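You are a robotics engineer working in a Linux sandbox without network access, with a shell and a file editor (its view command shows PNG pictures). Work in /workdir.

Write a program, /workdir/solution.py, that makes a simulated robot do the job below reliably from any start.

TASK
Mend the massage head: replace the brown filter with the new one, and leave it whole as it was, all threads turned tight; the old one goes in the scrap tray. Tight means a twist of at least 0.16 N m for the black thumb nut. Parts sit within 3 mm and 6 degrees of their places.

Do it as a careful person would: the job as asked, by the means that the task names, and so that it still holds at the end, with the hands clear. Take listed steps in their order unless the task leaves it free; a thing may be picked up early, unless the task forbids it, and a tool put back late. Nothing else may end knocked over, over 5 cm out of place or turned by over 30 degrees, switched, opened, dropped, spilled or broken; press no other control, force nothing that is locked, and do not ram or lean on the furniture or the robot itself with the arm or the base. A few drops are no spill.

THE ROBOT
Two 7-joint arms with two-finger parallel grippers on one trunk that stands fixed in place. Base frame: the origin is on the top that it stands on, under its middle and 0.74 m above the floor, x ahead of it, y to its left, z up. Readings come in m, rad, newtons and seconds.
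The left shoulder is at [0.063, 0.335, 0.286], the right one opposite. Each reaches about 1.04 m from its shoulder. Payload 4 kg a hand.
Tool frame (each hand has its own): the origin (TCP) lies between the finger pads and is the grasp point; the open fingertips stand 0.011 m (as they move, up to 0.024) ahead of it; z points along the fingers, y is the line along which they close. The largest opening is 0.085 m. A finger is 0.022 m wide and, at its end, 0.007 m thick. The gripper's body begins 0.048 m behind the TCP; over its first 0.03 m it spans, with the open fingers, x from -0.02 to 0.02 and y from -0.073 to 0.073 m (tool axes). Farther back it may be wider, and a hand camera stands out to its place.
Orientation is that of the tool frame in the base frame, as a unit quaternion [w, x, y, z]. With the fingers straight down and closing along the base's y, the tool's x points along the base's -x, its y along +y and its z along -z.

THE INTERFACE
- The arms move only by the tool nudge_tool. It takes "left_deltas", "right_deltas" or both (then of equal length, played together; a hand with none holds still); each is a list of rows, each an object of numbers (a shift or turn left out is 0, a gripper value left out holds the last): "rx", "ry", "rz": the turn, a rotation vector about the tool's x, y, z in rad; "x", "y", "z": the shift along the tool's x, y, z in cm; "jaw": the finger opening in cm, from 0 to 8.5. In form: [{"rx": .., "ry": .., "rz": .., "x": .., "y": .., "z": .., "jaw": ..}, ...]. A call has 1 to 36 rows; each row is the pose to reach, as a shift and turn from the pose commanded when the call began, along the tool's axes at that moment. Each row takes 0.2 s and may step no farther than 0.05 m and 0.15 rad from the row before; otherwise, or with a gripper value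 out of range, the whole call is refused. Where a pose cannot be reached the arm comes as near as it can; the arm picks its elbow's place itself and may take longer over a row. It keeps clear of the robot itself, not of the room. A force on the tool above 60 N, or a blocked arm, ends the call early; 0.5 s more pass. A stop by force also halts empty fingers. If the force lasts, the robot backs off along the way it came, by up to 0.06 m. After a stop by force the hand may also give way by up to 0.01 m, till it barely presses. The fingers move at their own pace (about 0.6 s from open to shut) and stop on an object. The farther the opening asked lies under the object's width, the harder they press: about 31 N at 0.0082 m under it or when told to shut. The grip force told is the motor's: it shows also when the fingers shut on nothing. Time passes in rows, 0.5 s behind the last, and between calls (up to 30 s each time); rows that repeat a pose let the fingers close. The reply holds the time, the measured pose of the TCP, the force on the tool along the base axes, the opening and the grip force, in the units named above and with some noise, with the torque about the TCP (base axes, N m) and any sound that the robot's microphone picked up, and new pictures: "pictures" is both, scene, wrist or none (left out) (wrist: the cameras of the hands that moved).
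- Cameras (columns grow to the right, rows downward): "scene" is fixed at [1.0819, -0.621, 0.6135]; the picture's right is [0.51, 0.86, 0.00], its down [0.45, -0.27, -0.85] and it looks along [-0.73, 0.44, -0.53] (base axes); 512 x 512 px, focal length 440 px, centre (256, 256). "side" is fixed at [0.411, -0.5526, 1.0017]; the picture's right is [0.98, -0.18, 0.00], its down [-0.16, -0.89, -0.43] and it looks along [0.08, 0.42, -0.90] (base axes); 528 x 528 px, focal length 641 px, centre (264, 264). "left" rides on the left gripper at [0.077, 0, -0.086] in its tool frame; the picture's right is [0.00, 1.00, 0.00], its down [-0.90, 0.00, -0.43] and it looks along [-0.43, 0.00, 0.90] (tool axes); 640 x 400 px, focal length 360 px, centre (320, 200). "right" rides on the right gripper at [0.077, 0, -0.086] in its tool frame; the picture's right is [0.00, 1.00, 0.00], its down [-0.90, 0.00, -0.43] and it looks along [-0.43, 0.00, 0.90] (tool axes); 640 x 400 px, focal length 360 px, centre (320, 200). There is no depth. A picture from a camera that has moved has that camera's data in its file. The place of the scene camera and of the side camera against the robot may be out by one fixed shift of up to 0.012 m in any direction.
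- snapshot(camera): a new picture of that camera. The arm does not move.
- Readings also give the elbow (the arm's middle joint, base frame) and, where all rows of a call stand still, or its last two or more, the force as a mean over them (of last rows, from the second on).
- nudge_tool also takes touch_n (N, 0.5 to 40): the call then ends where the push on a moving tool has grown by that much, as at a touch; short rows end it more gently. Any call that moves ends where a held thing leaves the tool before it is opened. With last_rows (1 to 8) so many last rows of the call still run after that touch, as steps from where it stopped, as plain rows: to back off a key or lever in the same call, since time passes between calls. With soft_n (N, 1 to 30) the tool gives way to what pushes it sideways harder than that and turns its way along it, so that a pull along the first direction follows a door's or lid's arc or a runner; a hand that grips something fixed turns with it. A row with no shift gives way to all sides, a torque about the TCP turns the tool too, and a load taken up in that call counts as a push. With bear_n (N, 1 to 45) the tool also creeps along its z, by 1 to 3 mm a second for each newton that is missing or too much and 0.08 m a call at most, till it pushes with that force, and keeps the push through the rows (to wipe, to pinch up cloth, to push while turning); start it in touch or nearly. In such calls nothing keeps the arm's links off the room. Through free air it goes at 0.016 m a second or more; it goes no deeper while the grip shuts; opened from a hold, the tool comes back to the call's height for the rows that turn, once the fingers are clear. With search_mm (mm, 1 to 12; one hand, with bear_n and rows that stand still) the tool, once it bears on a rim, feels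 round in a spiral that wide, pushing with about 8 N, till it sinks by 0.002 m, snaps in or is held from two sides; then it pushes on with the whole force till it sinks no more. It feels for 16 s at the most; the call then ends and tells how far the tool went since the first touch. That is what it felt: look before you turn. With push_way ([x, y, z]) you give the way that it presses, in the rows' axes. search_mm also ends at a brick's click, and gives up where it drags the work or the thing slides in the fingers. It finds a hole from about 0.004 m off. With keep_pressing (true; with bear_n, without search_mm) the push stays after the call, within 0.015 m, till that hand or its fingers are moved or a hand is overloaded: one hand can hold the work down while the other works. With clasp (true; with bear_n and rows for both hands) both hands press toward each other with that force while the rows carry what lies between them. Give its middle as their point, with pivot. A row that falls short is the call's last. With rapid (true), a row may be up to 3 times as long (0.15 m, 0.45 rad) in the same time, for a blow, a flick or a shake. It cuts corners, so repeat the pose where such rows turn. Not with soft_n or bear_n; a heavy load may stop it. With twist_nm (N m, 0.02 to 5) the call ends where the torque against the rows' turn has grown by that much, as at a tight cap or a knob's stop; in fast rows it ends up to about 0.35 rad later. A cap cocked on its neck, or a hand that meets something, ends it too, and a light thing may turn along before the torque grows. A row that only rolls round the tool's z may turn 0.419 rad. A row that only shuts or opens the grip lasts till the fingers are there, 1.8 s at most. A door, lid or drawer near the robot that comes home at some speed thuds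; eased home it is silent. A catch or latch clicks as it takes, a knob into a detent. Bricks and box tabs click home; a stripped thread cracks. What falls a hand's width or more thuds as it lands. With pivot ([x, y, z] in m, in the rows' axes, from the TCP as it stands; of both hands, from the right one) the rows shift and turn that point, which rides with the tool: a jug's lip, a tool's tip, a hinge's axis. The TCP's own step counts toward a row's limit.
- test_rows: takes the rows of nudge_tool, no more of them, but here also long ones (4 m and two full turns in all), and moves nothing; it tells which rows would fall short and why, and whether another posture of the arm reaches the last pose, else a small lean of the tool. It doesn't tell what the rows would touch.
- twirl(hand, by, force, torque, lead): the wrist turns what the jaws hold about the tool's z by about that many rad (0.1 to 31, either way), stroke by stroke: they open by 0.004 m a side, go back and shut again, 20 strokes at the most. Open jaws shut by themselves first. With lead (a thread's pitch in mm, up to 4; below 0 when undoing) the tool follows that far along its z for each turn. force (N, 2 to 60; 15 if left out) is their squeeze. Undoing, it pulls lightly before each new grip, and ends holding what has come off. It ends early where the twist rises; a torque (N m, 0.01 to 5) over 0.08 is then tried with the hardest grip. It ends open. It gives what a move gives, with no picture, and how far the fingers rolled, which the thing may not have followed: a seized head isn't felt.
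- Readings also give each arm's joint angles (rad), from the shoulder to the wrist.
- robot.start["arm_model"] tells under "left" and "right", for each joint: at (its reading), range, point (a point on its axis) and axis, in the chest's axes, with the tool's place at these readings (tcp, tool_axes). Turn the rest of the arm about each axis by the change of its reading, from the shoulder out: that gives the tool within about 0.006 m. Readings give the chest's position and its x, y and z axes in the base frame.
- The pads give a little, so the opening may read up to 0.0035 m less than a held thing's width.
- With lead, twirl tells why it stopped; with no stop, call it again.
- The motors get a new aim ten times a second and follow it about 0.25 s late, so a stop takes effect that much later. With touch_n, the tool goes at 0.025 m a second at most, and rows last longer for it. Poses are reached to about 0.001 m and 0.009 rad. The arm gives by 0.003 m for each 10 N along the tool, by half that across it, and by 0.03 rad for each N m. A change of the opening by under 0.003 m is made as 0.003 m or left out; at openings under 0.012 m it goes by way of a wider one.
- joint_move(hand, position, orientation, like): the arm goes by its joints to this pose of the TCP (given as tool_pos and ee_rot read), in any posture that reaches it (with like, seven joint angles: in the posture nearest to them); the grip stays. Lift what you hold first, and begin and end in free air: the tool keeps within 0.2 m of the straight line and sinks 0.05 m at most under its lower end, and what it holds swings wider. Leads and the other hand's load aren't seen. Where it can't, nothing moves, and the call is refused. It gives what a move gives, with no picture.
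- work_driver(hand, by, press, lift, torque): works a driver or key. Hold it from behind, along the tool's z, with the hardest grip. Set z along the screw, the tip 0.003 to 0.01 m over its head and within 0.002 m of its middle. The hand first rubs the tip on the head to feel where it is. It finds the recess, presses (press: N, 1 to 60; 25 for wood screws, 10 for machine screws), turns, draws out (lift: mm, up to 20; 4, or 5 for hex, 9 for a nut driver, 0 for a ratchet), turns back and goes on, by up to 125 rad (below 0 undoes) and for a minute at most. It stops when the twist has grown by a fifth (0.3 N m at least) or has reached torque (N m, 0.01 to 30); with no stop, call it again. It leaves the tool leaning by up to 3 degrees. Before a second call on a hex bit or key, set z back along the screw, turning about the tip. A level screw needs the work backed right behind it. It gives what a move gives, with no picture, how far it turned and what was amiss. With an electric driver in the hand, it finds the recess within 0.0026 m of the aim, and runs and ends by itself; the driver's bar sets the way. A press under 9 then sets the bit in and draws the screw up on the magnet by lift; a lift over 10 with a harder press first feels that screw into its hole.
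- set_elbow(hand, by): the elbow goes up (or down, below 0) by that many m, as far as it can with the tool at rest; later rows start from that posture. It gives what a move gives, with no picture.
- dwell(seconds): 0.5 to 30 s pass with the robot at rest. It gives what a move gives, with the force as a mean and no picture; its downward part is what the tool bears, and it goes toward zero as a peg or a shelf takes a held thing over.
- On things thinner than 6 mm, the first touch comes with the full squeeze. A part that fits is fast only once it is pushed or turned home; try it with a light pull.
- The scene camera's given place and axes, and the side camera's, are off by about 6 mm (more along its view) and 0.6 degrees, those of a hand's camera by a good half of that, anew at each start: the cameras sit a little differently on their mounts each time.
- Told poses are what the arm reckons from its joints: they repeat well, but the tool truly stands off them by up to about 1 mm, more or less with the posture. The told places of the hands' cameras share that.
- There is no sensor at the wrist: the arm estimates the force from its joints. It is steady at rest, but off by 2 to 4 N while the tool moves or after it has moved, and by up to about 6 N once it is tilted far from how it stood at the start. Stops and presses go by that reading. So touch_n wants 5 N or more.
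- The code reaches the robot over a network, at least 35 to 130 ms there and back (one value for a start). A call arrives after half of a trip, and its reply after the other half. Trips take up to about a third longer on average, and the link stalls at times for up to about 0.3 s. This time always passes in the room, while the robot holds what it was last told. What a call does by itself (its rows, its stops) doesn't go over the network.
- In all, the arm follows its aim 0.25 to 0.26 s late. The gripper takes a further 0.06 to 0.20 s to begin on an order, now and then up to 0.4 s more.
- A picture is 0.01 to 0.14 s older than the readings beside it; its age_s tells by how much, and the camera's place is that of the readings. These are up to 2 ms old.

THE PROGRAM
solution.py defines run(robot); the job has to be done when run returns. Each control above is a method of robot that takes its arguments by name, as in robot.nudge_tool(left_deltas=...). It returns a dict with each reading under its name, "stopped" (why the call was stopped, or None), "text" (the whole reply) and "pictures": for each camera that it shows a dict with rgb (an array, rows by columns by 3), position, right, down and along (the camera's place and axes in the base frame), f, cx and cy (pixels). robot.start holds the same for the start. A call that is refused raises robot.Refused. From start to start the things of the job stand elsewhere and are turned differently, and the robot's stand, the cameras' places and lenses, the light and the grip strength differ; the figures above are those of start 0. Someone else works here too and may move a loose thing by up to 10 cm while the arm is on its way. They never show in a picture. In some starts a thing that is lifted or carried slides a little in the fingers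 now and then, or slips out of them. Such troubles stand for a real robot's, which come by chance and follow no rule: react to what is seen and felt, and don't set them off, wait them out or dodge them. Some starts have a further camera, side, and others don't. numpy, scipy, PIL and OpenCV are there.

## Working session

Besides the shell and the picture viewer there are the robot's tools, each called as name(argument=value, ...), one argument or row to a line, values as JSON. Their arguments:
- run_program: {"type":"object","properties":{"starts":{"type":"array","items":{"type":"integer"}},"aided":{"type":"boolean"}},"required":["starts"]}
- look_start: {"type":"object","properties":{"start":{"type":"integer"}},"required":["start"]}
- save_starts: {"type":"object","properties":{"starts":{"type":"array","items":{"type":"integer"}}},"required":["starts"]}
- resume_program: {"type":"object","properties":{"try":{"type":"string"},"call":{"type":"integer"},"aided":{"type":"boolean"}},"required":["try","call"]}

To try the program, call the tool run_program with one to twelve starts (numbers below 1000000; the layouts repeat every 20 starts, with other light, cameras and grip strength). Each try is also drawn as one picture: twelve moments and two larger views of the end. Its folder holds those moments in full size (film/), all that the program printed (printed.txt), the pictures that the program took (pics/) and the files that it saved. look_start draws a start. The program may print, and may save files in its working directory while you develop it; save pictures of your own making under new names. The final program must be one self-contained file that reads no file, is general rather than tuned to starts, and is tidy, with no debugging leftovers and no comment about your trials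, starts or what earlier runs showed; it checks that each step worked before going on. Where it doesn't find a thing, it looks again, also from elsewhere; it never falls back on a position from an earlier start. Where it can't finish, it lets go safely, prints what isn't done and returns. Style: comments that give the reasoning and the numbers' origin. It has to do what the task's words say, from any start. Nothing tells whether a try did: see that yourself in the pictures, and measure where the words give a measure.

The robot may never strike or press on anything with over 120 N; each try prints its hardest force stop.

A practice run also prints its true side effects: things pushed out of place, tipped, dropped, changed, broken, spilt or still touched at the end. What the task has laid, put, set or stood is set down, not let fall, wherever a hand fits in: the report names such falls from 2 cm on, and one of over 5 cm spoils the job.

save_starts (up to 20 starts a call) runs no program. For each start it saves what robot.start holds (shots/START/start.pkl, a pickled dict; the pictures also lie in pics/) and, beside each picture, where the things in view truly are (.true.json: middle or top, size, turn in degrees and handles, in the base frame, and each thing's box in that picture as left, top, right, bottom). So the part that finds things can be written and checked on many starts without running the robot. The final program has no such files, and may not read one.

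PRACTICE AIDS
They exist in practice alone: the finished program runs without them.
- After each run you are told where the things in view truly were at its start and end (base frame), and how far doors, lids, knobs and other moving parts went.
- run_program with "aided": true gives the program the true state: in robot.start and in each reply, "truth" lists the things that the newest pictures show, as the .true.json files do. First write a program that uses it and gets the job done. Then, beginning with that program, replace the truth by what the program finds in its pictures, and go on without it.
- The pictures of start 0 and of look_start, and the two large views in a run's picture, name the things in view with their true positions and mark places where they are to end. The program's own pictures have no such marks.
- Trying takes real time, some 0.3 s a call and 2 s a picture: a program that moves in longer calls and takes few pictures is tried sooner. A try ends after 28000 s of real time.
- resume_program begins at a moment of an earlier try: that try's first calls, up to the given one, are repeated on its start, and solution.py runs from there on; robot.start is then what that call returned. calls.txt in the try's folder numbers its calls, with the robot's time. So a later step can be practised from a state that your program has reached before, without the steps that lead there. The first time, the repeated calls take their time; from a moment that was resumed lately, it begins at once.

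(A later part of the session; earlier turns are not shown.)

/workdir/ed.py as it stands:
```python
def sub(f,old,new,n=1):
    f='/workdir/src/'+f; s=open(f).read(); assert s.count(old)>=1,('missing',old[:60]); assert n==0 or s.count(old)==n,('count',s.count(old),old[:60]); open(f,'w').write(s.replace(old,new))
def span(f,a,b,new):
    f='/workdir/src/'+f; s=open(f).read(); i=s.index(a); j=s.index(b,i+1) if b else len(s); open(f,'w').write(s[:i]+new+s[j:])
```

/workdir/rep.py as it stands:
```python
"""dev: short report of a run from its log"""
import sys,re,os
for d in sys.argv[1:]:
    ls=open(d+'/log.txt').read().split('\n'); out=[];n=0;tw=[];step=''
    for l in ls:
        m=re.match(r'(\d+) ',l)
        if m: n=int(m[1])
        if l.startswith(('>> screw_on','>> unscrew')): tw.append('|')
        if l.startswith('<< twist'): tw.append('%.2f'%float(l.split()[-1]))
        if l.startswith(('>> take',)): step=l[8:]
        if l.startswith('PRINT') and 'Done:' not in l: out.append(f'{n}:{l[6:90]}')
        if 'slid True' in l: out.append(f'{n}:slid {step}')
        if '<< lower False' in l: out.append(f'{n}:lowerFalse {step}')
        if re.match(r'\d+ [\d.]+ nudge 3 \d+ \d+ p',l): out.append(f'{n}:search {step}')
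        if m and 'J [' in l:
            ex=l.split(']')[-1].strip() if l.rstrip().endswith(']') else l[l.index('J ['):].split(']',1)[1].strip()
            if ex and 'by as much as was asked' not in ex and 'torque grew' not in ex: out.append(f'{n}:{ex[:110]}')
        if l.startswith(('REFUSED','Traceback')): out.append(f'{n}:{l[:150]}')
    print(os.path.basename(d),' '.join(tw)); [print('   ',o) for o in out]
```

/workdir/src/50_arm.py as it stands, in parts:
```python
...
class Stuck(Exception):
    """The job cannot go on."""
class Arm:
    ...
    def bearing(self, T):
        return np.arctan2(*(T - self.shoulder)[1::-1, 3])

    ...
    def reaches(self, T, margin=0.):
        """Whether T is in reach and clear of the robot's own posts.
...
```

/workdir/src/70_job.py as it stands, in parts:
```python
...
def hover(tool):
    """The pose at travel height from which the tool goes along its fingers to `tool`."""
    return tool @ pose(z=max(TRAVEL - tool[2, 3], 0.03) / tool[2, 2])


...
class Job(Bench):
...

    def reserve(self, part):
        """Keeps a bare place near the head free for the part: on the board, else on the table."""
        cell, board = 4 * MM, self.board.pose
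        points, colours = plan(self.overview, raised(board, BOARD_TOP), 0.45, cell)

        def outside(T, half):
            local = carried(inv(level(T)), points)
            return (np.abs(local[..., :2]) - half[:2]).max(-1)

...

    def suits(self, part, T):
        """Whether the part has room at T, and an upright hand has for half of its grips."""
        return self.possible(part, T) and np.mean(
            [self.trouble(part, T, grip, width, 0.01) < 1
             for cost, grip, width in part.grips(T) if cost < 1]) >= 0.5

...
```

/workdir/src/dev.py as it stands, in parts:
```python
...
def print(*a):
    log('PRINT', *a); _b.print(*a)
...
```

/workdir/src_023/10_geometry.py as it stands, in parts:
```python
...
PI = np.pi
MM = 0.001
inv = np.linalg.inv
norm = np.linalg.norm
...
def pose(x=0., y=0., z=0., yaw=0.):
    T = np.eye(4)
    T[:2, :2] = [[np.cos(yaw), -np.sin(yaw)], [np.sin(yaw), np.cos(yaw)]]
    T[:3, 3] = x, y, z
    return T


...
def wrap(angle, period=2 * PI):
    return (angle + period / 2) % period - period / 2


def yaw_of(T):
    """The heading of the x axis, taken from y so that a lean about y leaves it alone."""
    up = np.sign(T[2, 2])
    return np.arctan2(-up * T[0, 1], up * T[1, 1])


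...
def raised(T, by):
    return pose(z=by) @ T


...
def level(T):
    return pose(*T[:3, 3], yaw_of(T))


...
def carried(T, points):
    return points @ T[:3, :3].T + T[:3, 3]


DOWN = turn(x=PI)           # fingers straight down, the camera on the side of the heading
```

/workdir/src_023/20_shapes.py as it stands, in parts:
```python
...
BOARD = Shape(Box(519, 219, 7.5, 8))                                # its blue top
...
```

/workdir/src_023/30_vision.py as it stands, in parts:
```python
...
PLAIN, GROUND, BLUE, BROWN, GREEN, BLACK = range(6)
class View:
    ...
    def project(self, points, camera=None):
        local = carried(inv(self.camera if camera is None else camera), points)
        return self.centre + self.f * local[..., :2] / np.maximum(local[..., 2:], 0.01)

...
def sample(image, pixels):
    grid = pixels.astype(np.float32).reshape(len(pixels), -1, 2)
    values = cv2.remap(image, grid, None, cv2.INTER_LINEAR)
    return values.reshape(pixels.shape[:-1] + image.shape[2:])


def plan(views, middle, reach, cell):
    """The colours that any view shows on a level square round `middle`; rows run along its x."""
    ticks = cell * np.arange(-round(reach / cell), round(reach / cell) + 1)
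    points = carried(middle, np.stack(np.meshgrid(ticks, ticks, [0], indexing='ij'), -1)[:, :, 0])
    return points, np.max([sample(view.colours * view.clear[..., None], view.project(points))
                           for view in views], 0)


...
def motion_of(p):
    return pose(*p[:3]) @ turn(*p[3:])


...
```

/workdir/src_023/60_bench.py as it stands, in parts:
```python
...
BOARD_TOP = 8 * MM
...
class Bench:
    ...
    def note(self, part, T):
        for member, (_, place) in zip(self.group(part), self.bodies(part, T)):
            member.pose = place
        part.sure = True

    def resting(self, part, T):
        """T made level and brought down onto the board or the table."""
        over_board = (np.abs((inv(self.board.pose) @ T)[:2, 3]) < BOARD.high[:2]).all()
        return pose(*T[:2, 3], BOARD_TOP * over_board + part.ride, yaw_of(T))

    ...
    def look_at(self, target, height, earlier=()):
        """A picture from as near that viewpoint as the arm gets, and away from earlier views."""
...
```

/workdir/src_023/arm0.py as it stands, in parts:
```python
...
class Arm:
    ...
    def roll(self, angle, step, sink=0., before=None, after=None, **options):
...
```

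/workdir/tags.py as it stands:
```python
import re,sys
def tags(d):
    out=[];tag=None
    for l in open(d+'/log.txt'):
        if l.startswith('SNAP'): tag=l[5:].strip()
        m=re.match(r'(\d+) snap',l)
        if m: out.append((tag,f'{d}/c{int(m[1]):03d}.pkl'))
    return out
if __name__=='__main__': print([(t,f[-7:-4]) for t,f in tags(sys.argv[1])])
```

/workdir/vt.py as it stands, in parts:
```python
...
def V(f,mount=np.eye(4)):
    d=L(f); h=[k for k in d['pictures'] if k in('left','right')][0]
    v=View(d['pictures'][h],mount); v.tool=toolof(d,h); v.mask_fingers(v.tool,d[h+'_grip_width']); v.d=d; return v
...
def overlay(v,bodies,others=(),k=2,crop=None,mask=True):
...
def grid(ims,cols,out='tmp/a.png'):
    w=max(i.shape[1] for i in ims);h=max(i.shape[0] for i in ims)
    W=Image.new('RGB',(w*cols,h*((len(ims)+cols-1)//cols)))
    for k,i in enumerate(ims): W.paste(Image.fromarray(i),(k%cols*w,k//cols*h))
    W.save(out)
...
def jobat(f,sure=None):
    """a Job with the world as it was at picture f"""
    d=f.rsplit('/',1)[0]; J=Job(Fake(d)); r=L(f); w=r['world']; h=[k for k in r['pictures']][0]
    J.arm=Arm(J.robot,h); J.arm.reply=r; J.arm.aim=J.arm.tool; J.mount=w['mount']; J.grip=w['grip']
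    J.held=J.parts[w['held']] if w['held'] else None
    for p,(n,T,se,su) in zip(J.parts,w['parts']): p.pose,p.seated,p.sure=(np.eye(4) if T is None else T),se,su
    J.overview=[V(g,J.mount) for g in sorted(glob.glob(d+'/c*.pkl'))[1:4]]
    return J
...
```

run_program(
  starts=[84,86,87,89,90,92,94,95],
  aided=true,
)

```text
start 84: the program ran to its end; ended at 440 s after 196 calls; force stops 0; side effects: none; picture: runs/031_start84/film.png
truly, at the start (base frame, m): massage head middle [0.261, -0.1, 0.043], turned 83.0 degrees; new filter middle [0.172, -0.337, 0.019], turned 90.0 degrees; green roller middle [0.271, -0.125, 0.055], turned 83.0 degrees; green roller middle [0.277, -0.077, 0.055], turned 83.0 degrees; grey sealing frame middle [0.274, -0.101, 0.069], turned 83.0 degrees; black thumb nut middle [0.265, -0.171, 0.075], turned 83.0 degrees; black thumb nut middle [0.283, -0.032, 0.075], turned 83.0 degrees; brown filter middle [0.274, -0.101, 0.027], turned 83.0 degrees; scrap tray top [0.195, 0.09, 0.012], turned 90.0 degrees; scrap tray middle [0.195, 0.09, 0.019], turned 90.0 degrees; service board middle [0.24, -0.1, 0.004], turned 90.0 degrees
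truly, at the end (base frame, m): massage head middle [0.261, -0.1, 0.043], turned 83.0 degrees; new filter middle [0.172, -0.337, 0.019], turned 90.0 degrees; green roller middle [0.271, -0.126, 0.054], turned 83.0 degrees; green roller middle [0.277, -0.078, 0.054], turned 83.0 degrees; grey sealing frame middle [0.274, -0.101, 0.069], turned 83.0 degrees; black thumb nut middle [0.281, -0.239, 0.021], turned -30.0 degrees; black thumb nut middle [0.283, -0.032, 0.075], turned 83.0 degrees; brown filter middle [0.274, -0.101, 0.027], turned 83.0 degrees; scrap tray top [0.195, 0.09, 0.012], turned 90.0 degrees; service board middle [0.24, -0.1, 0.004], turned 90.0 degrees; scrap tray middle [0.195, 0.09, 0.019], turned 90.0 degrees

start 86: the program ran to its end; ended at 440 s after 177 calls; force stops 0; side effects: none; picture: runs/031_start86/film.png
truly, at the start (base frame, m): massage head middle [0.387, -0.208, 0.043], turned 11.0 degrees; new filter middle [0.142, -0.124, 0.019], turned 168.0 degrees; green roller middle [0.366, -0.225, 0.055], turned 11.0 degrees; green roller middle [0.413, -0.216, 0.055], turned 11.0 degrees; grey sealing frame middle [0.389, -0.221, 0.069], turned 11.0 degrees; black thumb nut middle [0.321, -0.234, 0.075], turned 11.0 degrees; black thumb nut middle [0.458, -0.207, 0.075], turned 11.0 degrees; brown filter middle [0.389, -0.221, 0.027], turned 11.0 degrees; scrap tray top [0.59, -0.145, 0.012], turned 0.0 degrees; scrap tray middle [0.59, -0.145, 0.019], turned 0.0 degrees; service leaflet middle [0.506, 0.256, 0.133], turned -1.0 degrees; service board middle [0.4, -0.19, 0.004], turned 0.0 degrees
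truly, at the end (base frame, m): massage head middle [0.388, -0.213, 0.043], turned 8.0 degrees; new filter middle [0.142, -0.124, 0.019], turned 168.0 degrees; green roller middle [0.366, -0.23, 0.054], turned 8.0 degrees; green roller middle [0.413, -0.224, 0.054], turned 8.0 degrees; grey sealing frame middle [0.39, -0.225, 0.069], turned 8.0 degrees; black thumb nut middle [0.271, -0.179, 0.021], turned 150.0 degrees; black thumb nut middle [0.459, -0.216, 0.075], turned 9.0 degrees; brown filter middle [0.389, -0.227, 0.027], turned 8.0 degrees; scrap tray top [0.59, -0.145, 0.012], turned 0.0 degrees; service board middle [0.4, -0.19, 0.004], turned 0.0 degrees; service leaflet middle [0.506, 0.256, 0.133], turned -1.0 degrees; scrap tray middle [0.59, -0.145, 0.019], turned 0.0 degrees

start 87: the program ran to its end; ended at 325 s after 112 calls; force stops 0; side effects: none; picture: runs/031_start87/film.png
truly, at the start (base frame, m): massage head middle [0.277, -0.158, 0.043], turned 85.0 degrees; new filter middle [0.272, -0.345, 0.019], turned 17.0 degrees; green roller middle [0.288, -0.183, 0.055], turned 85.0 degrees; green roller middle [0.292, -0.136, 0.055], turned 85.0 degrees; grey sealing frame middle [0.29, -0.16, 0.069], turned 85.0 degrees; black thumb nut middle [0.284, -0.229, 0.075], turned 85.0 degrees; black thumb nut middle [0.296, -0.09, 0.075], turned 85.0 degrees; brown filter middle [0.29, -0.16, 0.027], turned 85.0 degrees; scrap tray top [0.224, 0.076, 0.012], turned 87.0 degrees; service board middle [0.259, -0.116, 0.004], turned 87.0 degrees; scrap tray middle [0.224, 0.076, 0.019], turned 87.0 degrees
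truly, at the end (base frame, m): massage head middle [0.279, -0.16, 0.043], turned 89.0 degrees; new filter middle [0.272, -0.346, 0.019], turned 17.0 degrees; green roller middle [0.292, -0.183, 0.054], turned 89.0 degrees; green roller middle [0.293, -0.135, 0.054], turned 89.0 degrees; grey sealing frame middle [0.292, -0.16, 0.069], turned 89.0 degrees; black thumb nut middle [0.208, -0.192, 0.018], turned 155.0 degrees; black thumb nut middle [0.294, -0.09, 0.075], turned 89.0 degrees; brown filter middle [0.292, -0.16, 0.027], turned 89.0 degrees; scrap tray top [0.224, 0.076, 0.012], turned 87.0 degrees; service board middle [0.259, -0.116, 0.004], turned 87.0 degrees; scrap tray middle [0.224, 0.076, 0.019], turned 87.0 degrees; service leaflet middle [-0.213, -0.192, 0.133], turned 94.0 degrees

start 89: the program ran to its end; ended at 450 s after 159 calls; force stops 0; side effects: none; picture: runs/031_start89/film.png
truly, at the start (base frame, m): massage head middle [0.288, -0.114, 0.043], turned 85.0 degrees; new filter middle [0.266, -0.264, 0.019], turned -124.0 degrees; green roller middle [0.299, -0.139, 0.055], turned 85.0 degrees; green roller middle [0.303, -0.091, 0.055], turned 85.0 degrees; grey sealing frame middle [0.301, -0.115, 0.069], turned 85.0 degrees; black thumb nut middle [0.295, -0.185, 0.075], turned 85.0 degrees; black thumb nut middle [0.307, -0.045, 0.075], turned 85.0 degrees; brown filter middle [0.301, -0.115, 0.027], turned 85.0 degrees; scrap tray top [0.222, 0.046, 0.012], turned 89.0 degrees; scrap tray middle [0.222, 0.046, 0.019], turned 89.0 degrees; service board middle [0.264, -0.145, 0.004], turned 89.0 degrees
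truly, at the end (base frame, m): massage head middle [0.288, -0.113, 0.043], turned 85.0 degrees; new filter middle [0.266, -0.264, 0.019], turned -124.0 degrees; green roller middle [0.298, -0.138, 0.054], turned 85.0 degrees; green roller middle [0.303, -0.09, 0.054], turned 85.0 degrees; grey sealing frame middle [0.299, -0.115, 0.069], turned 85.0 degrees; black thumb nut middle [0.217, -0.201, 0.018], turned -161.0 degrees; black thumb nut middle [0.176, -0.191, 0.018], turned 105.0 degrees; brown filter middle [0.301, -0.114, 0.027], turned 85.0 degrees; scrap tray top [0.222, 0.046, 0.012], turned 89.0 degrees; service board middle [0.264, -0.145, 0.004], turned 89.0 degrees; scrap tray middle [0.222, 0.046, 0.019], turned 89.0 degrees; service leaflet middle [-0.204, -0.129, 0.133], turned 94.0 degrees

start 90: the program ran to its end; ended at 1117 s after 500 calls; force stops 0; side effects: none; picture: runs/031_start90/film.png
truly, at the start (base frame, m): massage head middle [0.423, -0.219, 0.043], turned 3.0 degrees; new filter middle [0.278, -0.183, 0.019], turned 32.0 degrees; green roller middle [0.4, -0.233, 0.055], turned 3.0 degrees; green roller middle [0.448, -0.231, 0.055], turned 3.0 degrees; grey sealing frame middle [0.424, -0.232, 0.069], turned 3.0 degrees; black thumb nut middle [0.354, -0.235, 0.075], turned 3.0 degrees; black thumb nut middle [0.494, -0.228, 0.075], turned 3.0 degrees; brown filter middle [0.424, -0.232, 0.027], turned 3.0 degrees; scrap tray top [0.593, -0.19, 0.012], turned -2.0 degrees; service board middle [0.401, -0.228, 0.004], turned -2.0 degrees; scrap tray middle [0.593, -0.19, 0.019], turned -2.0 degrees; service leaflet middle [0.44, 0.292, 0.133], turned 0.0 degrees
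truly, at the end (base frame, m): massage head middle [0.424, -0.219, 0.043], turned 3.0 degrees; new filter middle [0.425, -0.232, 0.027], turned -177.0 degrees; green roller middle [0.401, -0.233, 0.054], turned 3.0 degrees; green roller middle [0.449, -0.231, 0.054], turned 2.0 degrees; grey sealing frame middle [0.426, -0.232, 0.069], turned 2.0 degrees; black thumb nut middle [0.355, -0.236, 0.075], turned 115.0 degrees; black thumb nut middle [0.495, -0.229, 0.075], turned 34.0 degrees; brown filter middle [0.594, -0.188, 0.023], turned -3.0 degrees; scrap tray top [0.594, -0.19, 0.012], turned -2.0 degrees; service board middle [0.402, -0.228, 0.004], turned -2.0 degrees; scrap tray middle [0.594, -0.19, 0.019], turned -2.0 degrees; service leaflet middle [0.44, 0.292, 0.133], turned 0.0 degrees

start 92: the program ran to its end; ended at 1063 s after 450 calls; force stops 0; side effects: none; picture: runs/031_start92/film.png
truly, at the start (base frame, m): massage head middle [0.421, -0.239, 0.043], turned -11.0 degrees; new filter middle [0.197, -0.168, 0.019], turned -76.0 degrees; green roller middle [0.395, -0.248, 0.055], turned -11.0 degrees; green roller middle [0.442, -0.257, 0.055], turned -11.0 degrees; grey sealing frame middle [0.419, -0.252, 0.069], turned -11.0 degrees; black thumb nut middle [0.35, -0.239, 0.075], turned -11.0 degrees; black thumb nut middle [0.487, -0.266, 0.075], turned -11.0 degrees; brown filter middle [0.419, -0.252, 0.027], turned -11.0 degrees; scrap tray top [0.632, -0.206, 0.012], turned -3.0 degrees; service board middle [0.441, -0.242, 0.004], turned -3.0 degrees; service leaflet middle [0.495, 0.283, 0.133], turned 5.0 degrees; scrap tray middle [0.632, -0.206, 0.019], turned -3.0 degrees
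truly, at the end (base frame, m): massage head middle [0.423, -0.238, 0.043], turned -11.0 degrees; new filter middle [0.42, -0.251, 0.027], turned -11.0 degrees; green roller middle [0.397, -0.246, 0.054], turned -11.0 degrees; green roller middle [0.444, -0.256, 0.054], turned -11.0 degrees; grey sealing frame middle [0.42, -0.25, 0.069], turned 169.0 degrees; black thumb nut middle [0.295, -0.105, 0.013], turned -141.0 degrees; black thumb nut middle [0.489, -0.264, 0.075], turned 98.0 degrees; brown filter middle [0.634, -0.206, 0.023], turned 177.0 degrees; scrap tray top [0.633, -0.206, 0.012], turned -3.0 degrees; scrap tray middle [0.633, -0.206, 0.019], turned -3.0 degrees; service board middle [0.441, -0.242, 0.004], turned -3.0 degrees; service leaflet middle [0.495, 0.283, 0.133], turned 5.0 degrees

start 94: the program ran to its end; ended at 66 s after 19 calls; force stops 0; side effects: none; picture: runs/031_start94/film.png
truly, at the start (base frame, m): massage head middle [0.267, -0.1, 0.043], turned 79.0 degrees; new filter middle [0.236, -0.289, 0.019], turned 125.0 degrees; green roller middle [0.275, -0.126, 0.055], turned 79.0 degrees; green roller middle [0.284, -0.079, 0.055], turned 79.0 degrees; grey sealing frame middle [0.28, -0.103, 0.069], turned 79.0 degrees; black thumb nut middle [0.267, -0.172, 0.075], turned 79.0 degrees; black thumb nut middle [0.293, -0.034, 0.075], turned 79.0 degrees; brown filter middle [0.28, -0.103, 0.027], turned 79.0 degrees; scrap tray top [0.216, 0.066, 0.012], turned 89.0 degrees; service board middle [0.257, -0.125, 0.004], turned 89.0 degrees; scrap tray middle [0.216, 0.066, 0.019], turned 89.0 degrees
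truly, at the end (base frame, m): massage head middle [0.267, -0.1, 0.043], turned 79.0 degrees; new filter middle [0.236, -0.289, 0.019], turned 125.0 degrees; green roller middle [0.275, -0.126, 0.055], turned 79.0 degrees; green roller middle [0.284, -0.079, 0.055], turned 79.0 degrees; grey sealing frame middle [0.28, -0.103, 0.069], turned 79.0 degrees; black thumb nut middle [0.267, -0.172, 0.075], turned 79.0 degrees; black thumb nut middle [0.293, -0.034, 0.075], turned 79.0 degrees; brown filter middle [0.28, -0.103, 0.027], turned 79.0 degrees; scrap tray top [0.216, 0.066, 0.012], turned 89.0 degrees; service board middle [0.257, -0.125, 0.004], turned 89.0 degrees; scrap tray middle [0.216, 0.066, 0.019], turned 89.0 degrees

start 95: the program ran to its end; ended at 1168 s after 476 calls; force stops 0; side effects: none; picture: runs/031_start95/film.png
truly, at the start (base frame, m): massage head middle [0.264, -0.152, 0.043], turned 95.0 degrees; new filter middle [0.252, -0.299, 0.019], turned -25.0 degrees; green roller middle [0.279, -0.175, 0.055], turned 95.0 degrees; green roller middle [0.274, -0.127, 0.055], turned 95.0 degrees; grey sealing frame middle [0.277, -0.151, 0.069], turned 95.0 degrees; black thumb nut middle [0.283, -0.22, 0.075], turned 95.0 degrees; black thumb nut middle [0.27, -0.081, 0.075], turned 95.0 degrees; brown filter middle [0.277, -0.151, 0.027], turned 95.0 degrees; scrap tray top [0.217, 0.043, 0.012], turned 90.0 degrees; scrap tray middle [0.217, 0.043, 0.019], turned 90.0 degrees; service board middle [0.262, -0.147, 0.004], turned 90.0 degrees
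truly, at the end (base frame, m): massage head middle [0.264, -0.152, 0.043], turned 96.0 degrees; new filter middle [0.277, -0.151, 0.027], turned -84.0 degrees; green roller middle [0.278, -0.175, 0.054], turned 95.0 degrees; green roller middle [0.274, -0.127, 0.054], turned 96.0 degrees; grey sealing frame middle [0.277, -0.15, 0.069], turned 96.0 degrees; black thumb nut middle [0.283, -0.22, 0.075], turned -153.0 degrees; black thumb nut middle [0.27, -0.081, 0.075], turned -155.0 degrees; brown filter middle [0.215, 0.045, 0.023], turned 89.0 degrees; scrap tray top [0.213, 0.045, 0.012], turned 89.0 degrees; service board middle [0.262, -0.147, 0.004], turned 90.0 degrees; scrap tray middle [0.213, 0.045, 0.019], turned 89.0 degrees
```

```bash
cd /workdir && ./py rep.py runs/031* | grep -v "calls [34] True" | cut -c1-130 | awk '{k=$0; sub(/^ *[0-9]+:/,"",k); if(k==p){c++}else{if(c)print "      x"c+1; c=0; print}; p=k}'
```

```text
031_start84 | -0.03 | | | | | | |
    47:injected drop thumb nut [-101.7  -12.2   96.9    3.6    0.1]
    48:Setback: injected.
    75:Setback: the thumb nut had tumbled and needs a new grip.
      x7
    195:Stopped: the thumb nut had tumbled and needs a new grip. Not done: unscrew nut 1, un
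031_start86 | -0.07 | | | | | | |
    47:injected drop thumb nut [-98.3  47.2  96.9  -8.3   0.2]
    48:Setback: injected.
    68:Setback: the thumb nut had tumbled and needs a new grip.
      x7
    176:Stopped: the thumb nut had tumbled and needs a new grip. Not done: unscrew nut 1, un
031_start87 | 0.07 | | | | | | |
    46:injected drop thumb nut [-70.    0.3  97.8  -0.1   0.2]
    47:Setback: injected.
    81:Setback: the thumb nut had tumbled and needs a new grip.
    100:lowerFalse thumb nut
    100:Setback: something lies where the thumb nut was to go.
    102:left hand out of reach, approached as far as the arm can: row 5 (row 5: joint 6 at its end (1 is at the should
    102:Setback: the arm fell short.
    103:left hand out of reach, approached as far as the arm can: row 2 (row 2: joint 6 at its end (1 is at the should
    103:Setback: the arm fell short.
    104:left hand out of reach, approached as far as the arm can: row 2 (row 2: joint 6 at its end (1 is at the should
    104:Setback: the arm fell short.
    105:left hand out of reach, approached as far as the arm can: row 2 (row 2: joint 6 at its end (1 is at the should
    105:Setback: the arm fell short.
    106:left hand out of reach, approached as far as the arm can: row 2 (row 2: joint 6 at its end (1 is at the should
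    106:Setback: the arm fell short.
    106:Stopped: the arm fell short. Not done: unscrew nut 1, unscrew nut 2, take off the fr
    107:left hand out of reach, approached as far as the arm can: row 2 (row 2: joint 6 at its end (1 is at the should
      x2
031_start89 | -0.03 | | -0.04 | | | | | | |
    45:injected drop thumb nut [-69.7   0.2  81.6  -0.2   0. ]
    46:Setback: injected.
    101:injected drop thumb nut [  9.2 102.3  85.4 -25.6   0.3]
    102:Setback: the thumb nut slipped out.
    123:Setback: the thumb nut had tumbled and needs a new grip.
    142:lowerFalse thumb nut
    142:Setback: something lies where the thumb nut was to go.
    148:lowerFalse thumb nut
    148:Setback: something lies where the thumb nut was to go.
    150:left hand out of reach, approached as far as the arm can: row 13 (row 13: the arm would meet the other arm; sh
    150:Setback: the arm fell short.
    151:left hand out of reach, approached as far as the arm can: row 2 (row 2: the arm would meet the other arm; shor
    151:Setback: the arm fell short.
    152:left hand out of reach, approached as far as the arm can: row 2 (row 2: the arm would meet the other arm; shor
    152:Setback: the arm fell short.
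    153:left hand out of reach, approached as far as the arm can: row 2 (row 2: the arm would meet the other arm; shor
    153:Setback: the arm fell short.
    153:Stopped: the arm fell short. Not done: unscrew nut 2, take off the frame, take out r
    154:left hand out of reach, approached as far as the arm can: row 2 (row 2: the arm would meet the other arm; shor
      x2
    157:left hand out of reach, approached as far as the arm can: row 1 (row 1: the arm would meet the other arm; shor
    158:heard: thud
    159:left hand out of reach, approached as far as the arm can: row 2 (row 2: joint 6 at its end (1 is at the should
031_start90 | 0.08 | | -0.03 | | | 0.00 0.19 0.08 0.46 0.52 | | 0.01 0.25 0.33
    51:injected drop thumb nut [-109.   -72.6   26.2   -4.9    0. ]
    52:Setback: the thumb nut slipped out.
    105:heard: thud
    106:injected drop thumb nut [ 59.  -87.8  97.  -65.3   0.3]
    107:Setback: injected.
    142:injected drop frame [ 17.  180.8  70.3  -4.9   0.1]
    143:Setback: the frame slipped out.
    159:Setback: the frame does not come free.
    244:stopped in row 4 (right hand): the held thing left the tool; the commanded pose is now the measured one
    244:Setback: the new filter slipped out.
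    312:injected drop frame [ 19.2 181.8  79.8  -5.3   0.4]
    313:Setback: injected.
    348:injected drop thumb nut [-109.8  -71.9   39.6   84.9    0.3]
    349:Setback: injected.
    424:injected drop thumb nut [ 59.7 -86.6  20.   55.2   0.2]
    425:Setback: injected.
    453:offset thumb nut [ 0. -0.] calls 10 True
031_start92 | -0.01 | | -0.03 | | 0.03 0.37 0.45 | |
    45:injected drop thumb nut [-69.6   0.2  82.7   0.    0.2]
    46:Setback: injected.
    98:injected drop thumb nut [ 77.  -24.4  97.5  23.    0.2]
    99:Setback: injected.
    137:injected drop frame [-183.8   21.6   11.1    8.6    0.1]
    138:Setback: the frame slipped out.
    296:injected drop frame [ -82.5   12.3   97.3 -108.8    0.2]
    297:Setback: injected.
    335:injected drop thumb nut [ -70.1   -0.7   62.5 -179.8    0.5]
    336:offset thumb nut [-0. -0.] calls 5 True
    383:injected drop thumb nut [ 82.  -30.5  96.7 -56.    0.3]
    384:Setback: injected.
    449:Stopped: the thumb nut cannot be found. Not done: screw nut 2 on tight, check the re
031_start94 
    18:Stopped: there is no free place for the frame. Not done: find the things, unscrew nu
031_start95 | 0.03 | -0.03 | | | | 0.02 0.26 0.21 0.15 0.29 0.34 | | | 0.02 0.42 0.52
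    83:heard: thud
    84:injected drop thumb nut [62.3 85.4 97.8 24.8  0.3]
    85:Setback: injected.
    104:Setback: the thumb nut had tumbled and needs a new grip.
    134:injected drop frame [ 0.1  1.1 97.1 -0.3  0.2]
    135:Setback: injected.
    275:injected drop frame [ 54.1 -18.3  97.6  -1.9   0.2]
    276:Setback: injected.
    309:heard: thud
    310:injected drop thumb nut [-69.5  -0.1  97.9  -0.2   0.3]
    311:Setback: injected.
    335:offset thumb nut [0. 0.] calls 6 True
    390:Setback: the fingers missed the thumb nut.
    406:heard: thud
    407:injected drop thumb nut [ 110.3   64.6   97.3 -152.9    0.2]
    408:Setback: injected.
```

```bash
cd /workdir && ./ll runs/031_start94 17 20 150 | grep -v " FIT scrap\| FIT new"
```

```text
17 53.2 14 p [0.2755 -0.1033 0.1439] F [-0.7 0.7 -2.8] Mz 0.09 w 0.0853 0.1 j7 -1.36
 FIT massage head [277.4 -102.8 10.7 78.9 0.] 0.87 moved [-2.8 2.2 2.7 -0 0.]
<< mount [0.4032 -2.8784 1.4044] [0.0674 0.1452 -0.2466] [279.7 -102.7 8 79.2 0.]
 FIT board [259.4 -128.7 0 88.6 0.] 0.64 moved [-3.9 -5 0 -1.4 0.]
 FIT board [259.2 -127.7 0 88.7 0.] 0.7 moved [1 0.2 0 0 0.]
 FIT board [259.4 -122.2 0 88.7 0.] 0.77 moved [5.5 -0 0 0 0.]
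>> detect scrap tray
<< detect [217.4 64.7 8 88.6 0.]
>> detect new filter
<< detect [236.4 -289.8 8 125.2 0.]
>> reserve frame
PRINT Stopped: there is no free place for the frame Not done: find the things unscrew nut 1 unscrew nut 2 take off the frame take out roller 1 take ou
>> withdraw
19 66.4 4 p [0.2748 -0.1029 0.3003] F [-1.5 1.9 -1.1] Mz 0.12 w 0.0853 0.1 j7 -1.42
cpu 21.831999186 wall 123.67035722732544
```

```bash
cd /workdir && cat > tmp/y.py <<'E'
from vt import *
ims=[]
for r in sys.argv[1:]:
    fs=sorted(glob.glob(f'runs/{r}/c*.pkl'))[1:4]
    v=V(fs[0]); ims.append(cv2.resize(overlay(v,[],k=1,mask=False),None,fx=.7,fy=.7))
    c=v.colours; im=np.uint8(np.dstack([c[...,BROWN],c[...,GREEN],c[...,BLUE]])*255); ims.append(cv2.resize(im,None,fx=.7,fy=.7))
grid(ims,2)
E
./py tmp/y.py 031_start94 023_start74
```

```text
(no output)
```

View /workdir/tmp/a.png

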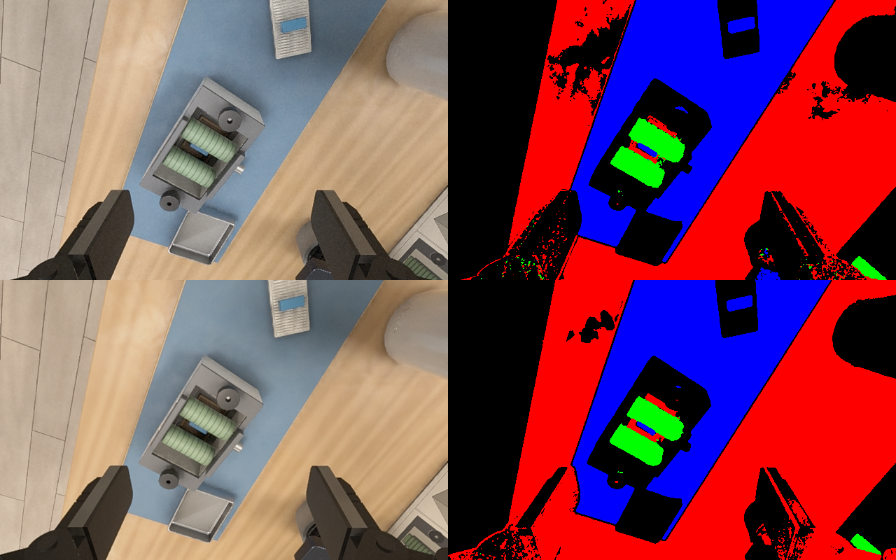

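```bash
cd /workdir && tail -8 vt.py; cat > tmp/z.py <<'E'
from vt import *
import inspect as I
ims=[]
for r in sys.argv[1:]:
    fs=sorted(glob.glob(f'runs/{r}/c*.pkl'))
    J=jobat(fs[min(8,len(fs)-1)])
    if r.endswith('94'):
        J.mount=motion_of(np.r_[.0004,-.0029,.0014,np.radians([.07,.15,-.25])]); J.overview=[V(g,J.mount) for g in fs[1:4]]
        J.note(J.housing,pose(.2797,-.1027,.008,np.radians(79.2))); J.note(J.board,pose(.2594,-.125,0,np.radians(88.7))); J.note(J.tray,pose(.2174,.0647,.008,np.radians(88.6))); J.note(J.new,pose(.2364,-.2898,.008,np.radians(125.2)))
    pts,col=plan(J.overview,raised(J.board.pose,BOARD_TOP),0.45,0.002)
    rgb=np.zeros(pts.shape)
    for v in J.overview[::-1]:
        uv=v.project(pts); m=sample(v.clear,uv)>.9; rgb[m]=sample(v.rgb,uv)[m]
    rgb[col[...,GROUND]<.5]*=.55
    im=np.ascontiguousarray(rgb.astype(np.uint8))
    for p in J.parts:
        if p.spot is None and p.seated and p is not J.old:
            try: J.reserve(p if p.name=='frame' else p) if False else None
            except Stuck: pass
    for p in (J.frame,*J.rollers,*J.nuts):
        try: J.reserve(p)
        except Stuck as e: print(r,e); continue
        c=carried(inv(J.board.pose)@p.spot,np.array([(a*p.shape.high[0],b*p.shape.high[1],0) for a,b in((1,1),(1,-1),(-1,-1),(-1,1))]))
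        cv2.polylines(im,[np.int32((c[:,1::-1]+.45)/.002)],True,(255,0,0),1)
    ims.append(im)
grid(ims,min(3,len(ims)))
E
./py tmp/z.py 031_start94 023_start74
```

```text
    import re
    out=[];f=None
    for l in open(f'runs/{run}/log.txt'):
        m=re.match(r'(\d+) snap',l)
        if m: f=f'runs/{run}/c{int(m[1]):03d}.pkl'
        m=re.match(r'\s+FIT '+name+r' \[.*?\] ([\d.]+) moved',l)
        if m: out.append((f,float(m[1])))
    return out
031_start94 there is no free place for the frame
```

View /workdir/tmp/a.png

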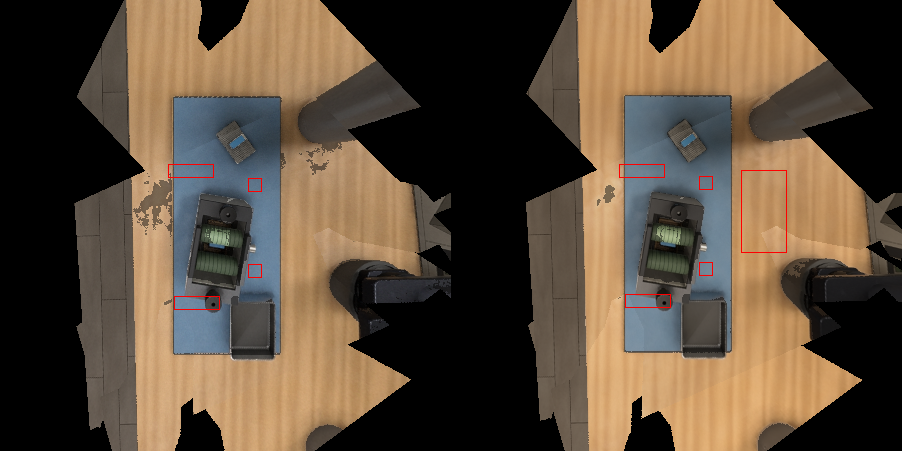

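```bash
cd /workdir && cat > tmp/e.py <<'E'
from ed import *
span('70_job.py','    def reserve(self, part):','    def suits(','''    def places(self, part):
        """Yields the bare places for the part, best first: near the head, and on the board."""
        cell, board = 4 * MM, self.board.pose
        points, colours = plan(self.overview, raised(board, BOARD_TOP), 0.45, cell)

        def outside(T, half):
            local = carried(inv(level(T)), points)
            return (np.abs(local[..., :2]) - half[:2]).max(-1)

        def filled(mask, half):
            return cv2.blur(np.float32(mask), tuple(2 * np.ceil(half[::-1] / cell).astype(int) + 1))

        edge = outside(board, BOARD.high)
        bare = colours[..., GROUND] > 0.5
        free = outside(self.housing.pose, np.array([0.011, 0.071])) > 0.012     # its spout
        for other in self.parts:
            gap = 0.02 if other.holds else 0.012    # a finger must fit in beside a loose part
            if not other.seated and other not in (part, self.board):
                free &= outside(other.pose, other.shape.high) > gap
            if other.spot is not None:
                free &= outside(other.spot, other.shape.high) > gap
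        way, options = norm(points - (self.housing.pose @ part.seat)[:3, 3], axis=2), []
        for quarter in (0, 1):
            half = np.roll(part.shape.high[:2], quarter)
            # A long part may jut out over the board's edge a little. From the table's edge, which
            # shows as the end of the wood's colour, it keeps 5 cm away, or 2 cm at a pinch.
            on_board = filled(edge < 0, 0.6 * half + 0.01) > 0.999
            brink = 1 - filled(bare | (edge < 0.01), half + 0.05)
            on_table = (filled(edge > 0, half + 0.018) > 0.999) & (brink < 0.12)
            usable = (on_board | on_table) & (filled(free, half) > 0.999) & (
                filled(bare, half + 0.01) > 0.93)
            costs = way + (0.08 + 3 * brink) * on_table + 0.08 * quarter
            yaw = yaw_of(part.pose) + wrap(yaw_of(board) + quarter * PI / 2 - yaw_of(part.pose), PI)
            options += [(cost, *point, yaw) for cost, point in zip(costs[usable], points[usable])]
        for _, *place in sorted(options):
            yield self.resting(part, pose(*place))

    def reserve(self, part):
        """Keeps a place free for the part; glare may hide one, so it looks from more sides."""
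        for _ in range(4):
            for T in self.places(part):
                if self.suits(part, T):
                    part.spot = T
                    return
            self.overview.append(self.look_at(self.housing.pose, 0.4, self.overview))
        raise Stuck(f'there is no free place for the {part.name}')

''')
E
./py tmp/e.py; cat > tmp/z2.py <<'E'
from vt import *
from multiprocessing import Pool
def one(d):
  try:
    fs=sorted(glob.glob(f'{d}/c*.pkl'))
    J=jobat(fs[min(8,len(fs)-1)])
    if d.endswith('031_start94'):
        J.mount=motion_of(np.r_[.0004,-.0029,.0014,np.radians([.07,.15,-.25])]); J.overview=[V(g,J.mount) for g in fs[1:4]]
        J.note(J.housing,pose(.2797,-.1027,.008,np.radians(79.2))); J.note(J.board,pose(.2594,-.125,0,np.radians(88.7))); J.note(J.tray,pose(.2174,.0647,.008,np.radians(88.6))); J.note(J.new,pose(.2364,-.2898,.008,np.radians(125.2)))
    pl=list(J.places(J.frame))[::7]; pl=[T for T in pl if J.arm.reaches(T@DOWN@pose(z=-.03)@pose(yaw=yaw_of(T)-J.arm.bearing(T)))]
    k=max(1,len(pl)//60); ok=[T for T in pl[::k] if J.suits(J.frame,T)]
    return int(d.split('start')[1])%20,d[5:],J.arm.hand,len(ok)*7*k,sum(T[2,3]>.004 for T in ok)*7*k
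  except Exception as e: return 99,d,repr(e)
ds=[d for d in sorted(glob.glob('runs/0[23]*')) if len(glob.glob(d+'/c*.pkl'))>7]
R=sorted(Pool(8).map(one,ds))
import itertools
for k,g in itertools.groupby(R,key=lambda r:r[0]):
    g=list(g); print(k,g[0][2],*[f'{r[1].split("start")[1]}:{r[3:]}' for r in g])
E
nproc; time ./py tmp/z2.py
```

```text
2
0 right 80:(700, np.int64(63))
1 right 61:(2450, np.int64(0)) 61:(2415, np.int64(0)) 81:(420, np.int64(0))
2 right 62:(2345, np.int64(35)) 82:(1848, np.int64(28))
3 right 63:(1078, np.int64(14)) 83:(1449, np.int64(42))
4 left 64:(140, np.int64(63)) 84:(161, np.int64(63))
5 left 65:(98, np.int64(21)) 85:(49, np.int64(21))
6 right 66:(1904, np.int64(28)) 86:(1638, np.int64(21))
7 left 67:(133, np.int64(70)) 87:(98, np.int64(70))
8 left 68:(77, np.int64(7)) 68:(98, np.int64(7)) 88:(28, np.int64(14))
9 left 69:(49, np.int64(0)) 89:(42, np.int64(0))
10 right 70:(2205, np.int64(0)) 90:(2275, np.int64(0))
11 right 71:(2898, np.int64(84)) 91:(3283, np.int64(98))
12 right 72:(2478, np.int64(42)) 92:(3640, np.int64(56))
13 left 73:(3304, np.int64(56)) 93:(2793, np.int64(49))
14 left 74:(49, np.int64(0)) 94:(35, np.int64(0))
15 left 75:(56, np.int64(28)) 95:(84, np.int64(28))
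16 right 76:(637, np.int64(35))
18 right 78:(1449, np.int64(0))
19 right 79:(1190, np.int64(56)) 99:(763, np.int64(49))
real	0m33.953s
user	1m4.005s
sys	0m1.527s
```

```bash
cd /workdir && cat > tmp/z3.py <<'E'
from vt import *
ims=[]
for r in sys.argv[1:]:
    fs=sorted(glob.glob(f'runs/{r}/c*.pkl'))
    J=jobat(fs[8])
    pts,col=plan(J.overview,raised(J.board.pose,BOARD_TOP),0.45,0.002)
    rgb=np.zeros(pts.shape)
    for v in J.overview[::-1]:
        uv=v.project(pts); m=sample(v.clear,uv)>.9; rgb[m]=sample(v.rgb,uv)[m]
    rgb[col[...,GROUND]<.5]*=.55
    im=np.ascontiguousarray(rgb.astype(np.uint8))
    px=lambda T:tuple(np.int32(((inv(J.board.pose)@T)[1::-1,3]+.45)/.002).tolist())
    for p in pts[::5,::5].reshape(-1,3):
        T=pose(p[0],p[1],.03); T=T@pose(yaw=J.arm.bearing(T))@DOWN
        if J.arm.reaches(T,.01) and J.arm.reaches(hover(T),.01): cv2.circle(im,px(T),0,(255,255,255))
    for T in list(J.places(J.frame))[::5]:
        cv2.circle(im,px(T),1,(0,255,0) if J.suits(J.frame,T) else (255,0,0),-1)
    for p in J.arm.posts: cv2.circle(im,px(pose(*p)),4,(255,255,0),-1)
    ims.append(im)
grid(ims,min(3,len(ims)))
E
./py tmp/z3.py 031_start89 024_start88
```

```text
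(no output)
```

View /workdir/tmp/a.png

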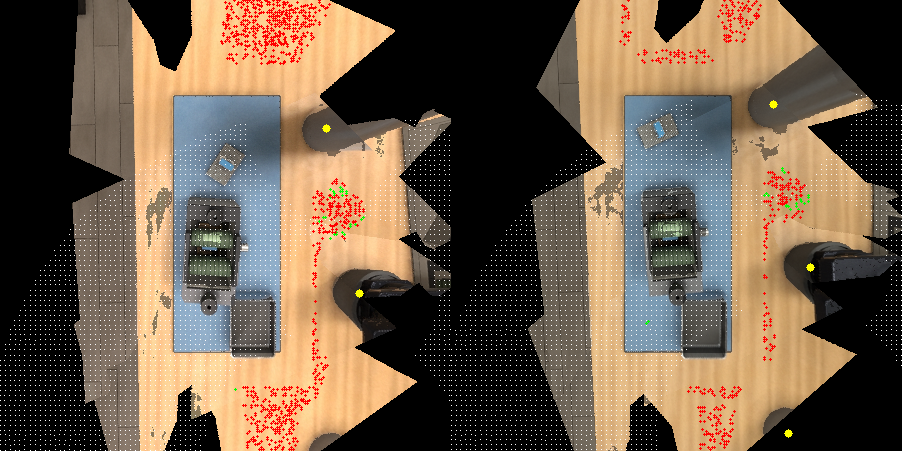

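```bash
cd /workdir && cat sl.py | head -40; ./py sl.py runs/02[0-4]* runs/031* 2>&1 | cut -c1-200 | head -70
```

```text
"""dev: true slides in the hand, and moves of the head"""
import sys,re,numpy as np
for d in sys.argv[1:]:
    ls=open(d+'/log.txt').read().split('\n'); p=None;prev=None;out=[];head=None;step=''
    for l in ls:
        if l.startswith('>>') and l.split()[1] in('carry','lower','take','screw_on','unscrew','twist_let_go'): step=l.split()[1]
        m=re.match(r'(\d+) ([\d.]+) nudge (.*?) p \[(.*?)\] F \[(.*?)\] Mz (\S+) w (\S+) (\S+) J',l)
        if m:
            p=np.array(eval(m[4])); n=m[1]; g=float(m[8]); a=m[3]; t=float(m[2])
            if g<5: prev=None; t0=t
        m=re.match(r'\s+T (.*?) \((.*?)\) (\S+) (\S+)',l)
        if m and p is not None:
            c=np.array(eval(m[2]))
            if m[1]=='massage head':
                h=np.r_[c[:2]*1000,float(m[3])]
                if head is not None and np.abs(h-head).max()>1.5: out.append(f'{n} {step}({a}) head {h-head}')
                head=h
            elif g>5 and np.linalg.norm((c-p)[:2])<(.05 if 'frame' in m[1] else .025) and abs(c[2]-p[2])<.035 and ('frame' not in m[1] or p[2]>.11):
                r=np.array([np.linalg.norm((c-p)[:2]),(c-p)[2]])*1000
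                if prev is not None and prev[0]==m[1] and np.abs(r-prev[1]).max()>1.8: out.append(f'{n} {step} {m[1]} {prev[1].round()}->{r.round()} z{prev[2]:.3f}->{p[2]:.3f} t{t-t0:.0f}')
                prev=m[1],r,p[2]
    print(d,*out,sep='\n    ')
runs/020_start61
runs/020_start68
    130 lower black thumb nut [  3. -18.]->[  0. -19.] z0.135->0.135 t7
    148 lower black thumb nut [  4. -18.]->[  1. -18.] z0.136->0.136 t6
    184 lower black thumb nut [  4. -17.]->[  1. -17.] z0.136->0.135 t6
    202 lower black thumb nut [  3. -17.]->[  1. -18.] z0.135->0.135 t6
    220 lower black thumb nut [  4. -18.]->[  1. -18.] z0.136->0.135 t6
    238 lower black thumb nut [  3. -18.]->[  1. -18.] z0.136->0.135 t6
runs/021_start61
    33 twist_let_go(24) head [-1. -2.  1.]
    33 twist_let_go black thumb nut [  1. -19.]->[  4. -19.] z0.097->0.097 t36
    34 twist_let_go(22) head [ 0.  4. -2.]
    35 twist_let_go black thumb nut [  3. -20.]->[  1. -21.] z0.098->0.099 t48
    39 twist_let_go(24) head [-1. -2.  1.]
    39 twist_let_go black thumb nut [  0. -19.]->[  4. -20.] z0.099->0.100 t70
    41 twist_let_go black thumb nut [  3. -20.]->[  0. -20.] z0.101->0.101 t82
    74 twist_let_go(22) head [ 2.  2. -1.]
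    99 lower black thumb nut [  9. -17.]->[18. -7.] z0.135->0.134 t11
runs/021_start68
    67 twist_let_go black thumb nut [  2. -18.]->[  1. -20.] z0.096->0.098 t40
runs/022_start62
    175 carry new filter [  2. -25.]->[  5. -25.] z0.148->0.134 t8
    192 carry new filter [  1. -23.]->[  0. -28.] z0.135->0.134 t10
    296 lower(4) head [-2. -1.  0.]
    300 lower black thumb nut [  1. -18.]->[  1. -21.] z0.098->0.100 t27
    306 lower black thumb nut [  0. -19.]->[  3. -20.] z0.096->0.097 t62
    307 lower(22) head [ 1. -2.  1.]
    359 lower black thumb nut [  1. -18.]->[  1. -21.] z0.098->0.100 t27
runs/022_start63
    63 twist_let_go(22) head [-2.  0.  1.]
    165 carry new filter [  0. -22.]->[  0. -27.] z0.134->0.134 t8
    282 lower black thumb nut [  0. -21.]->[  0. -18.] z0.097->0.094 t86
runs/022_start64
    24 unscrew(9 9) head [ 4.  0. -4.]
    24 unscrew black thumb nut [  0. -20.]->[  1. -15.] z0.095->0.090 t4
runs/022_start65
    68 twist_let_go black thumb nut [  1. -18.]->[  1. -20.] z0.096->0.098 t37
    214 take green roller [  0. -16.]->[  0. -22.] z0.037->0.044 t2
    219 carry green roller [  0. -22.]->[  1. -25.] z0.135->0.135 t12
    287 lower(22) head [ 0. -2.  0.]
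    290 lower black thumb nut [  1. -19.]->[  1. -22.] z0.098->0.100 t40
runs/022_start66
    33 twist_let_go(24) head [-1. -2.  1.]
    33 twist_let_go black thumb nut [  1. -19.]->[  3. -19.] z0.097->0.097 t37
    34 twist_let_go(22) head [-1.  2. -1.]
    37 twist_let_go black thumb nut [  0. -18.]->[  1. -20.] z0.098->0.099 t59
    111 take green roller [  1. -17.]->[  3. -17.] z0.091->0.136 t5
    268 lower(4) head [-2.  0.  0.]
    285 twist_let_go black thumb nut [  1. -19.]->[  1. -17.] z0.094->0.092 t12
    322 lower(3 9 4) head [1. 2. 0.]
runs/022_start67
    202 carry green roller [  1. -15.]->[  3. -17.] z0.135->0.134 t7
runs/022_start69
    272 twist_let_go(4) head [ 0. -2.  0.]
runs/022_start70
    196 lower green roller [  0. -16.]->[  1. -17.] z0.135->0.088 t13
    344 lower black thumb nut [  1. -19.]->[  1. -21.] z0.099->0.100 t21
    348 lower black thumb nut [  1. -21.]->[  1. -18.] z0.099->0.096 t46
runs/022_start71
    182 carry new filter [  1. -23.]->[  0. -26.] z0.135->0.136 t8
    184 carry new filter [  0. -26.]->[  2. -26.] z0.136->0.135 t12
    241 lower green roller [  0. -15.]->[  1. -18.] z0.089->0.084 t14
    348 lower black thumb nut [  1. -19.]->[  1. -21.] z0.096->0.098 t65
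    351 lower black thumb nut [  1. -21.]->[  0. -19.] z0.097->0.094 t85
runs/022_start72
    58 unscrew(9 9) head [-2. -4. -3.]
runs/023_start73
runs/023_start74
runs/023_start75
    206 carry brown filter [  3. -24.]->[  1. -24.] z0.144->0.136 t8
```

```bash
cd /workdir && ./py sl.py runs/01[89]* runs/02[0-4]* runs/031* 2>/dev/null > tmp/sl.txt; awk '/^runs/{r=$1} /unscrew/{print r,$0}' tmp/sl.txt; echo; awk '/^runs/{r=$1} /\([0-9]+ 9[ )].*head/{print r,$0}' tmp/sl.txt | grep -v unscrew; echo; for n in "thumb nut" roller "new filter" "brown filter" frame; do echo $n $(grep "$n" tmp/sl.txt | grep -c "take\|carry"); done; awk '/^runs/{r=$1} /thumb nut/&&/(take|carry)/{print r,$0}' tmp/sl.txt | head -20; grep -c ">> unscrew" runs/02[0-4]*/log.txt runs/031*/log.txt | wc -l; grep "left the tool" runs/*/log.txt | cut -c1-80
```

```text
runs/018_start44     59 unscrew(9 9) head [-1.  1. -2.]
runs/022_start64     24 unscrew(9 9) head [ 4.  0. -4.]
runs/022_start64     24 unscrew black thumb nut [  0. -20.]->[  1. -15.] z0.095->0.090 t4
runs/022_start72     58 unscrew(9 9) head [-2. -4. -3.]
runs/023_start76     24 unscrew(9 9) head [ 3.  3. -2.]
runs/023_start80     24 unscrew(9 9) head [ 3. -3. -4.]
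runs/024_start91     24 unscrew(9 9) head [-1. -3. -2.]
runs/031_start86     24 unscrew(9 9) head [-1. -6. -3.]
runs/031_start86     24 unscrew black thumb nut [  1. -20.]->[  2. -17.] z0.095->0.092 t3

runs/022_start66     322 lower(3 9 4) head [1. 2. 0.]
runs/023_start81     278 lower(3 9 4) head [-3. -3.  1.]

thumb nut 15
roller 6
new filter 9
brown filter 4
frame 3
runs/019_start61     85 carry black thumb nut [ 11. -17.]->[ 17. -11.] z0.135->0.135 t8
runs/024_start82     441 carry black thumb nut [  0. -20.]->[  0. -18.] z0.096->0.094 t71
runs/024_start85     281 carry black thumb nut [  1. -19.]->[  1. -21.] z0.099->0.100 t29
runs/024_start88     261 carry black thumb nut [  0. -19.]->[  0. -22.] z0.098->0.100 t41
runs/024_start99     317 carry black thumb nut [  1. -19.]->[  1. -21.] z0.099->0.100 t30
runs/024_start99     320 carry black thumb nut [  1. -21.]->[  1. -19.] z0.099->0.097 t47
runs/024_start99     326 carry black thumb nut [  0. -21.]->[  1. -19.] z0.097->0.094 t86
runs/031_start87     96 carry black thumb nut [ 13. -18.]->[ 10. -20.] z0.157->0.135 t8
runs/031_start89     138 carry black thumb nut [ 12. -18.]->[  9. -20.] z0.156->0.135 t8
runs/031_start90     382 carry black thumb nut [  1. -18.]->[  1. -21.] z0.099->0.101 t15
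runs/031_start90     442 carry black thumb nut [  1. -20.]->[  1. -17.] z0.136->0.135 t7
runs/031_start92     116 carry black thumb nut [ 22. -14.]->[ 13. -22.] z0.161->0.135 t13
runs/031_start92     352 carry black thumb nut [  1. -21.]->[  1. -19.] z0.099->0.097 t44
runs/031_start95     352 carry black thumb nut [  0. -19.]->[  1. -22.] z0.097->0.100 t56
runs/031_start95     357 carry black thumb nut [  0. -22.]->[  1. -18.] z0.098->0.093 t90
37
runs/011_start7/log.txt:194 424.4 nudge 1 p [0.2216, -0.1731, 0.1066] F [-0.4, 1
runs/018_start47/log.txt:262 545.1 nudge 3 p [0.3249, -0.2749, 0.0645] F [-0.2, 
runs/018_start47/log.txt:PRINT Trying again: stopped in row 3 (left hand): the h
runs/031_start90/log.txt:244 569.1 nudge 19 6 p [0.4239, -0.2339, 0.1212] F [-1.
```

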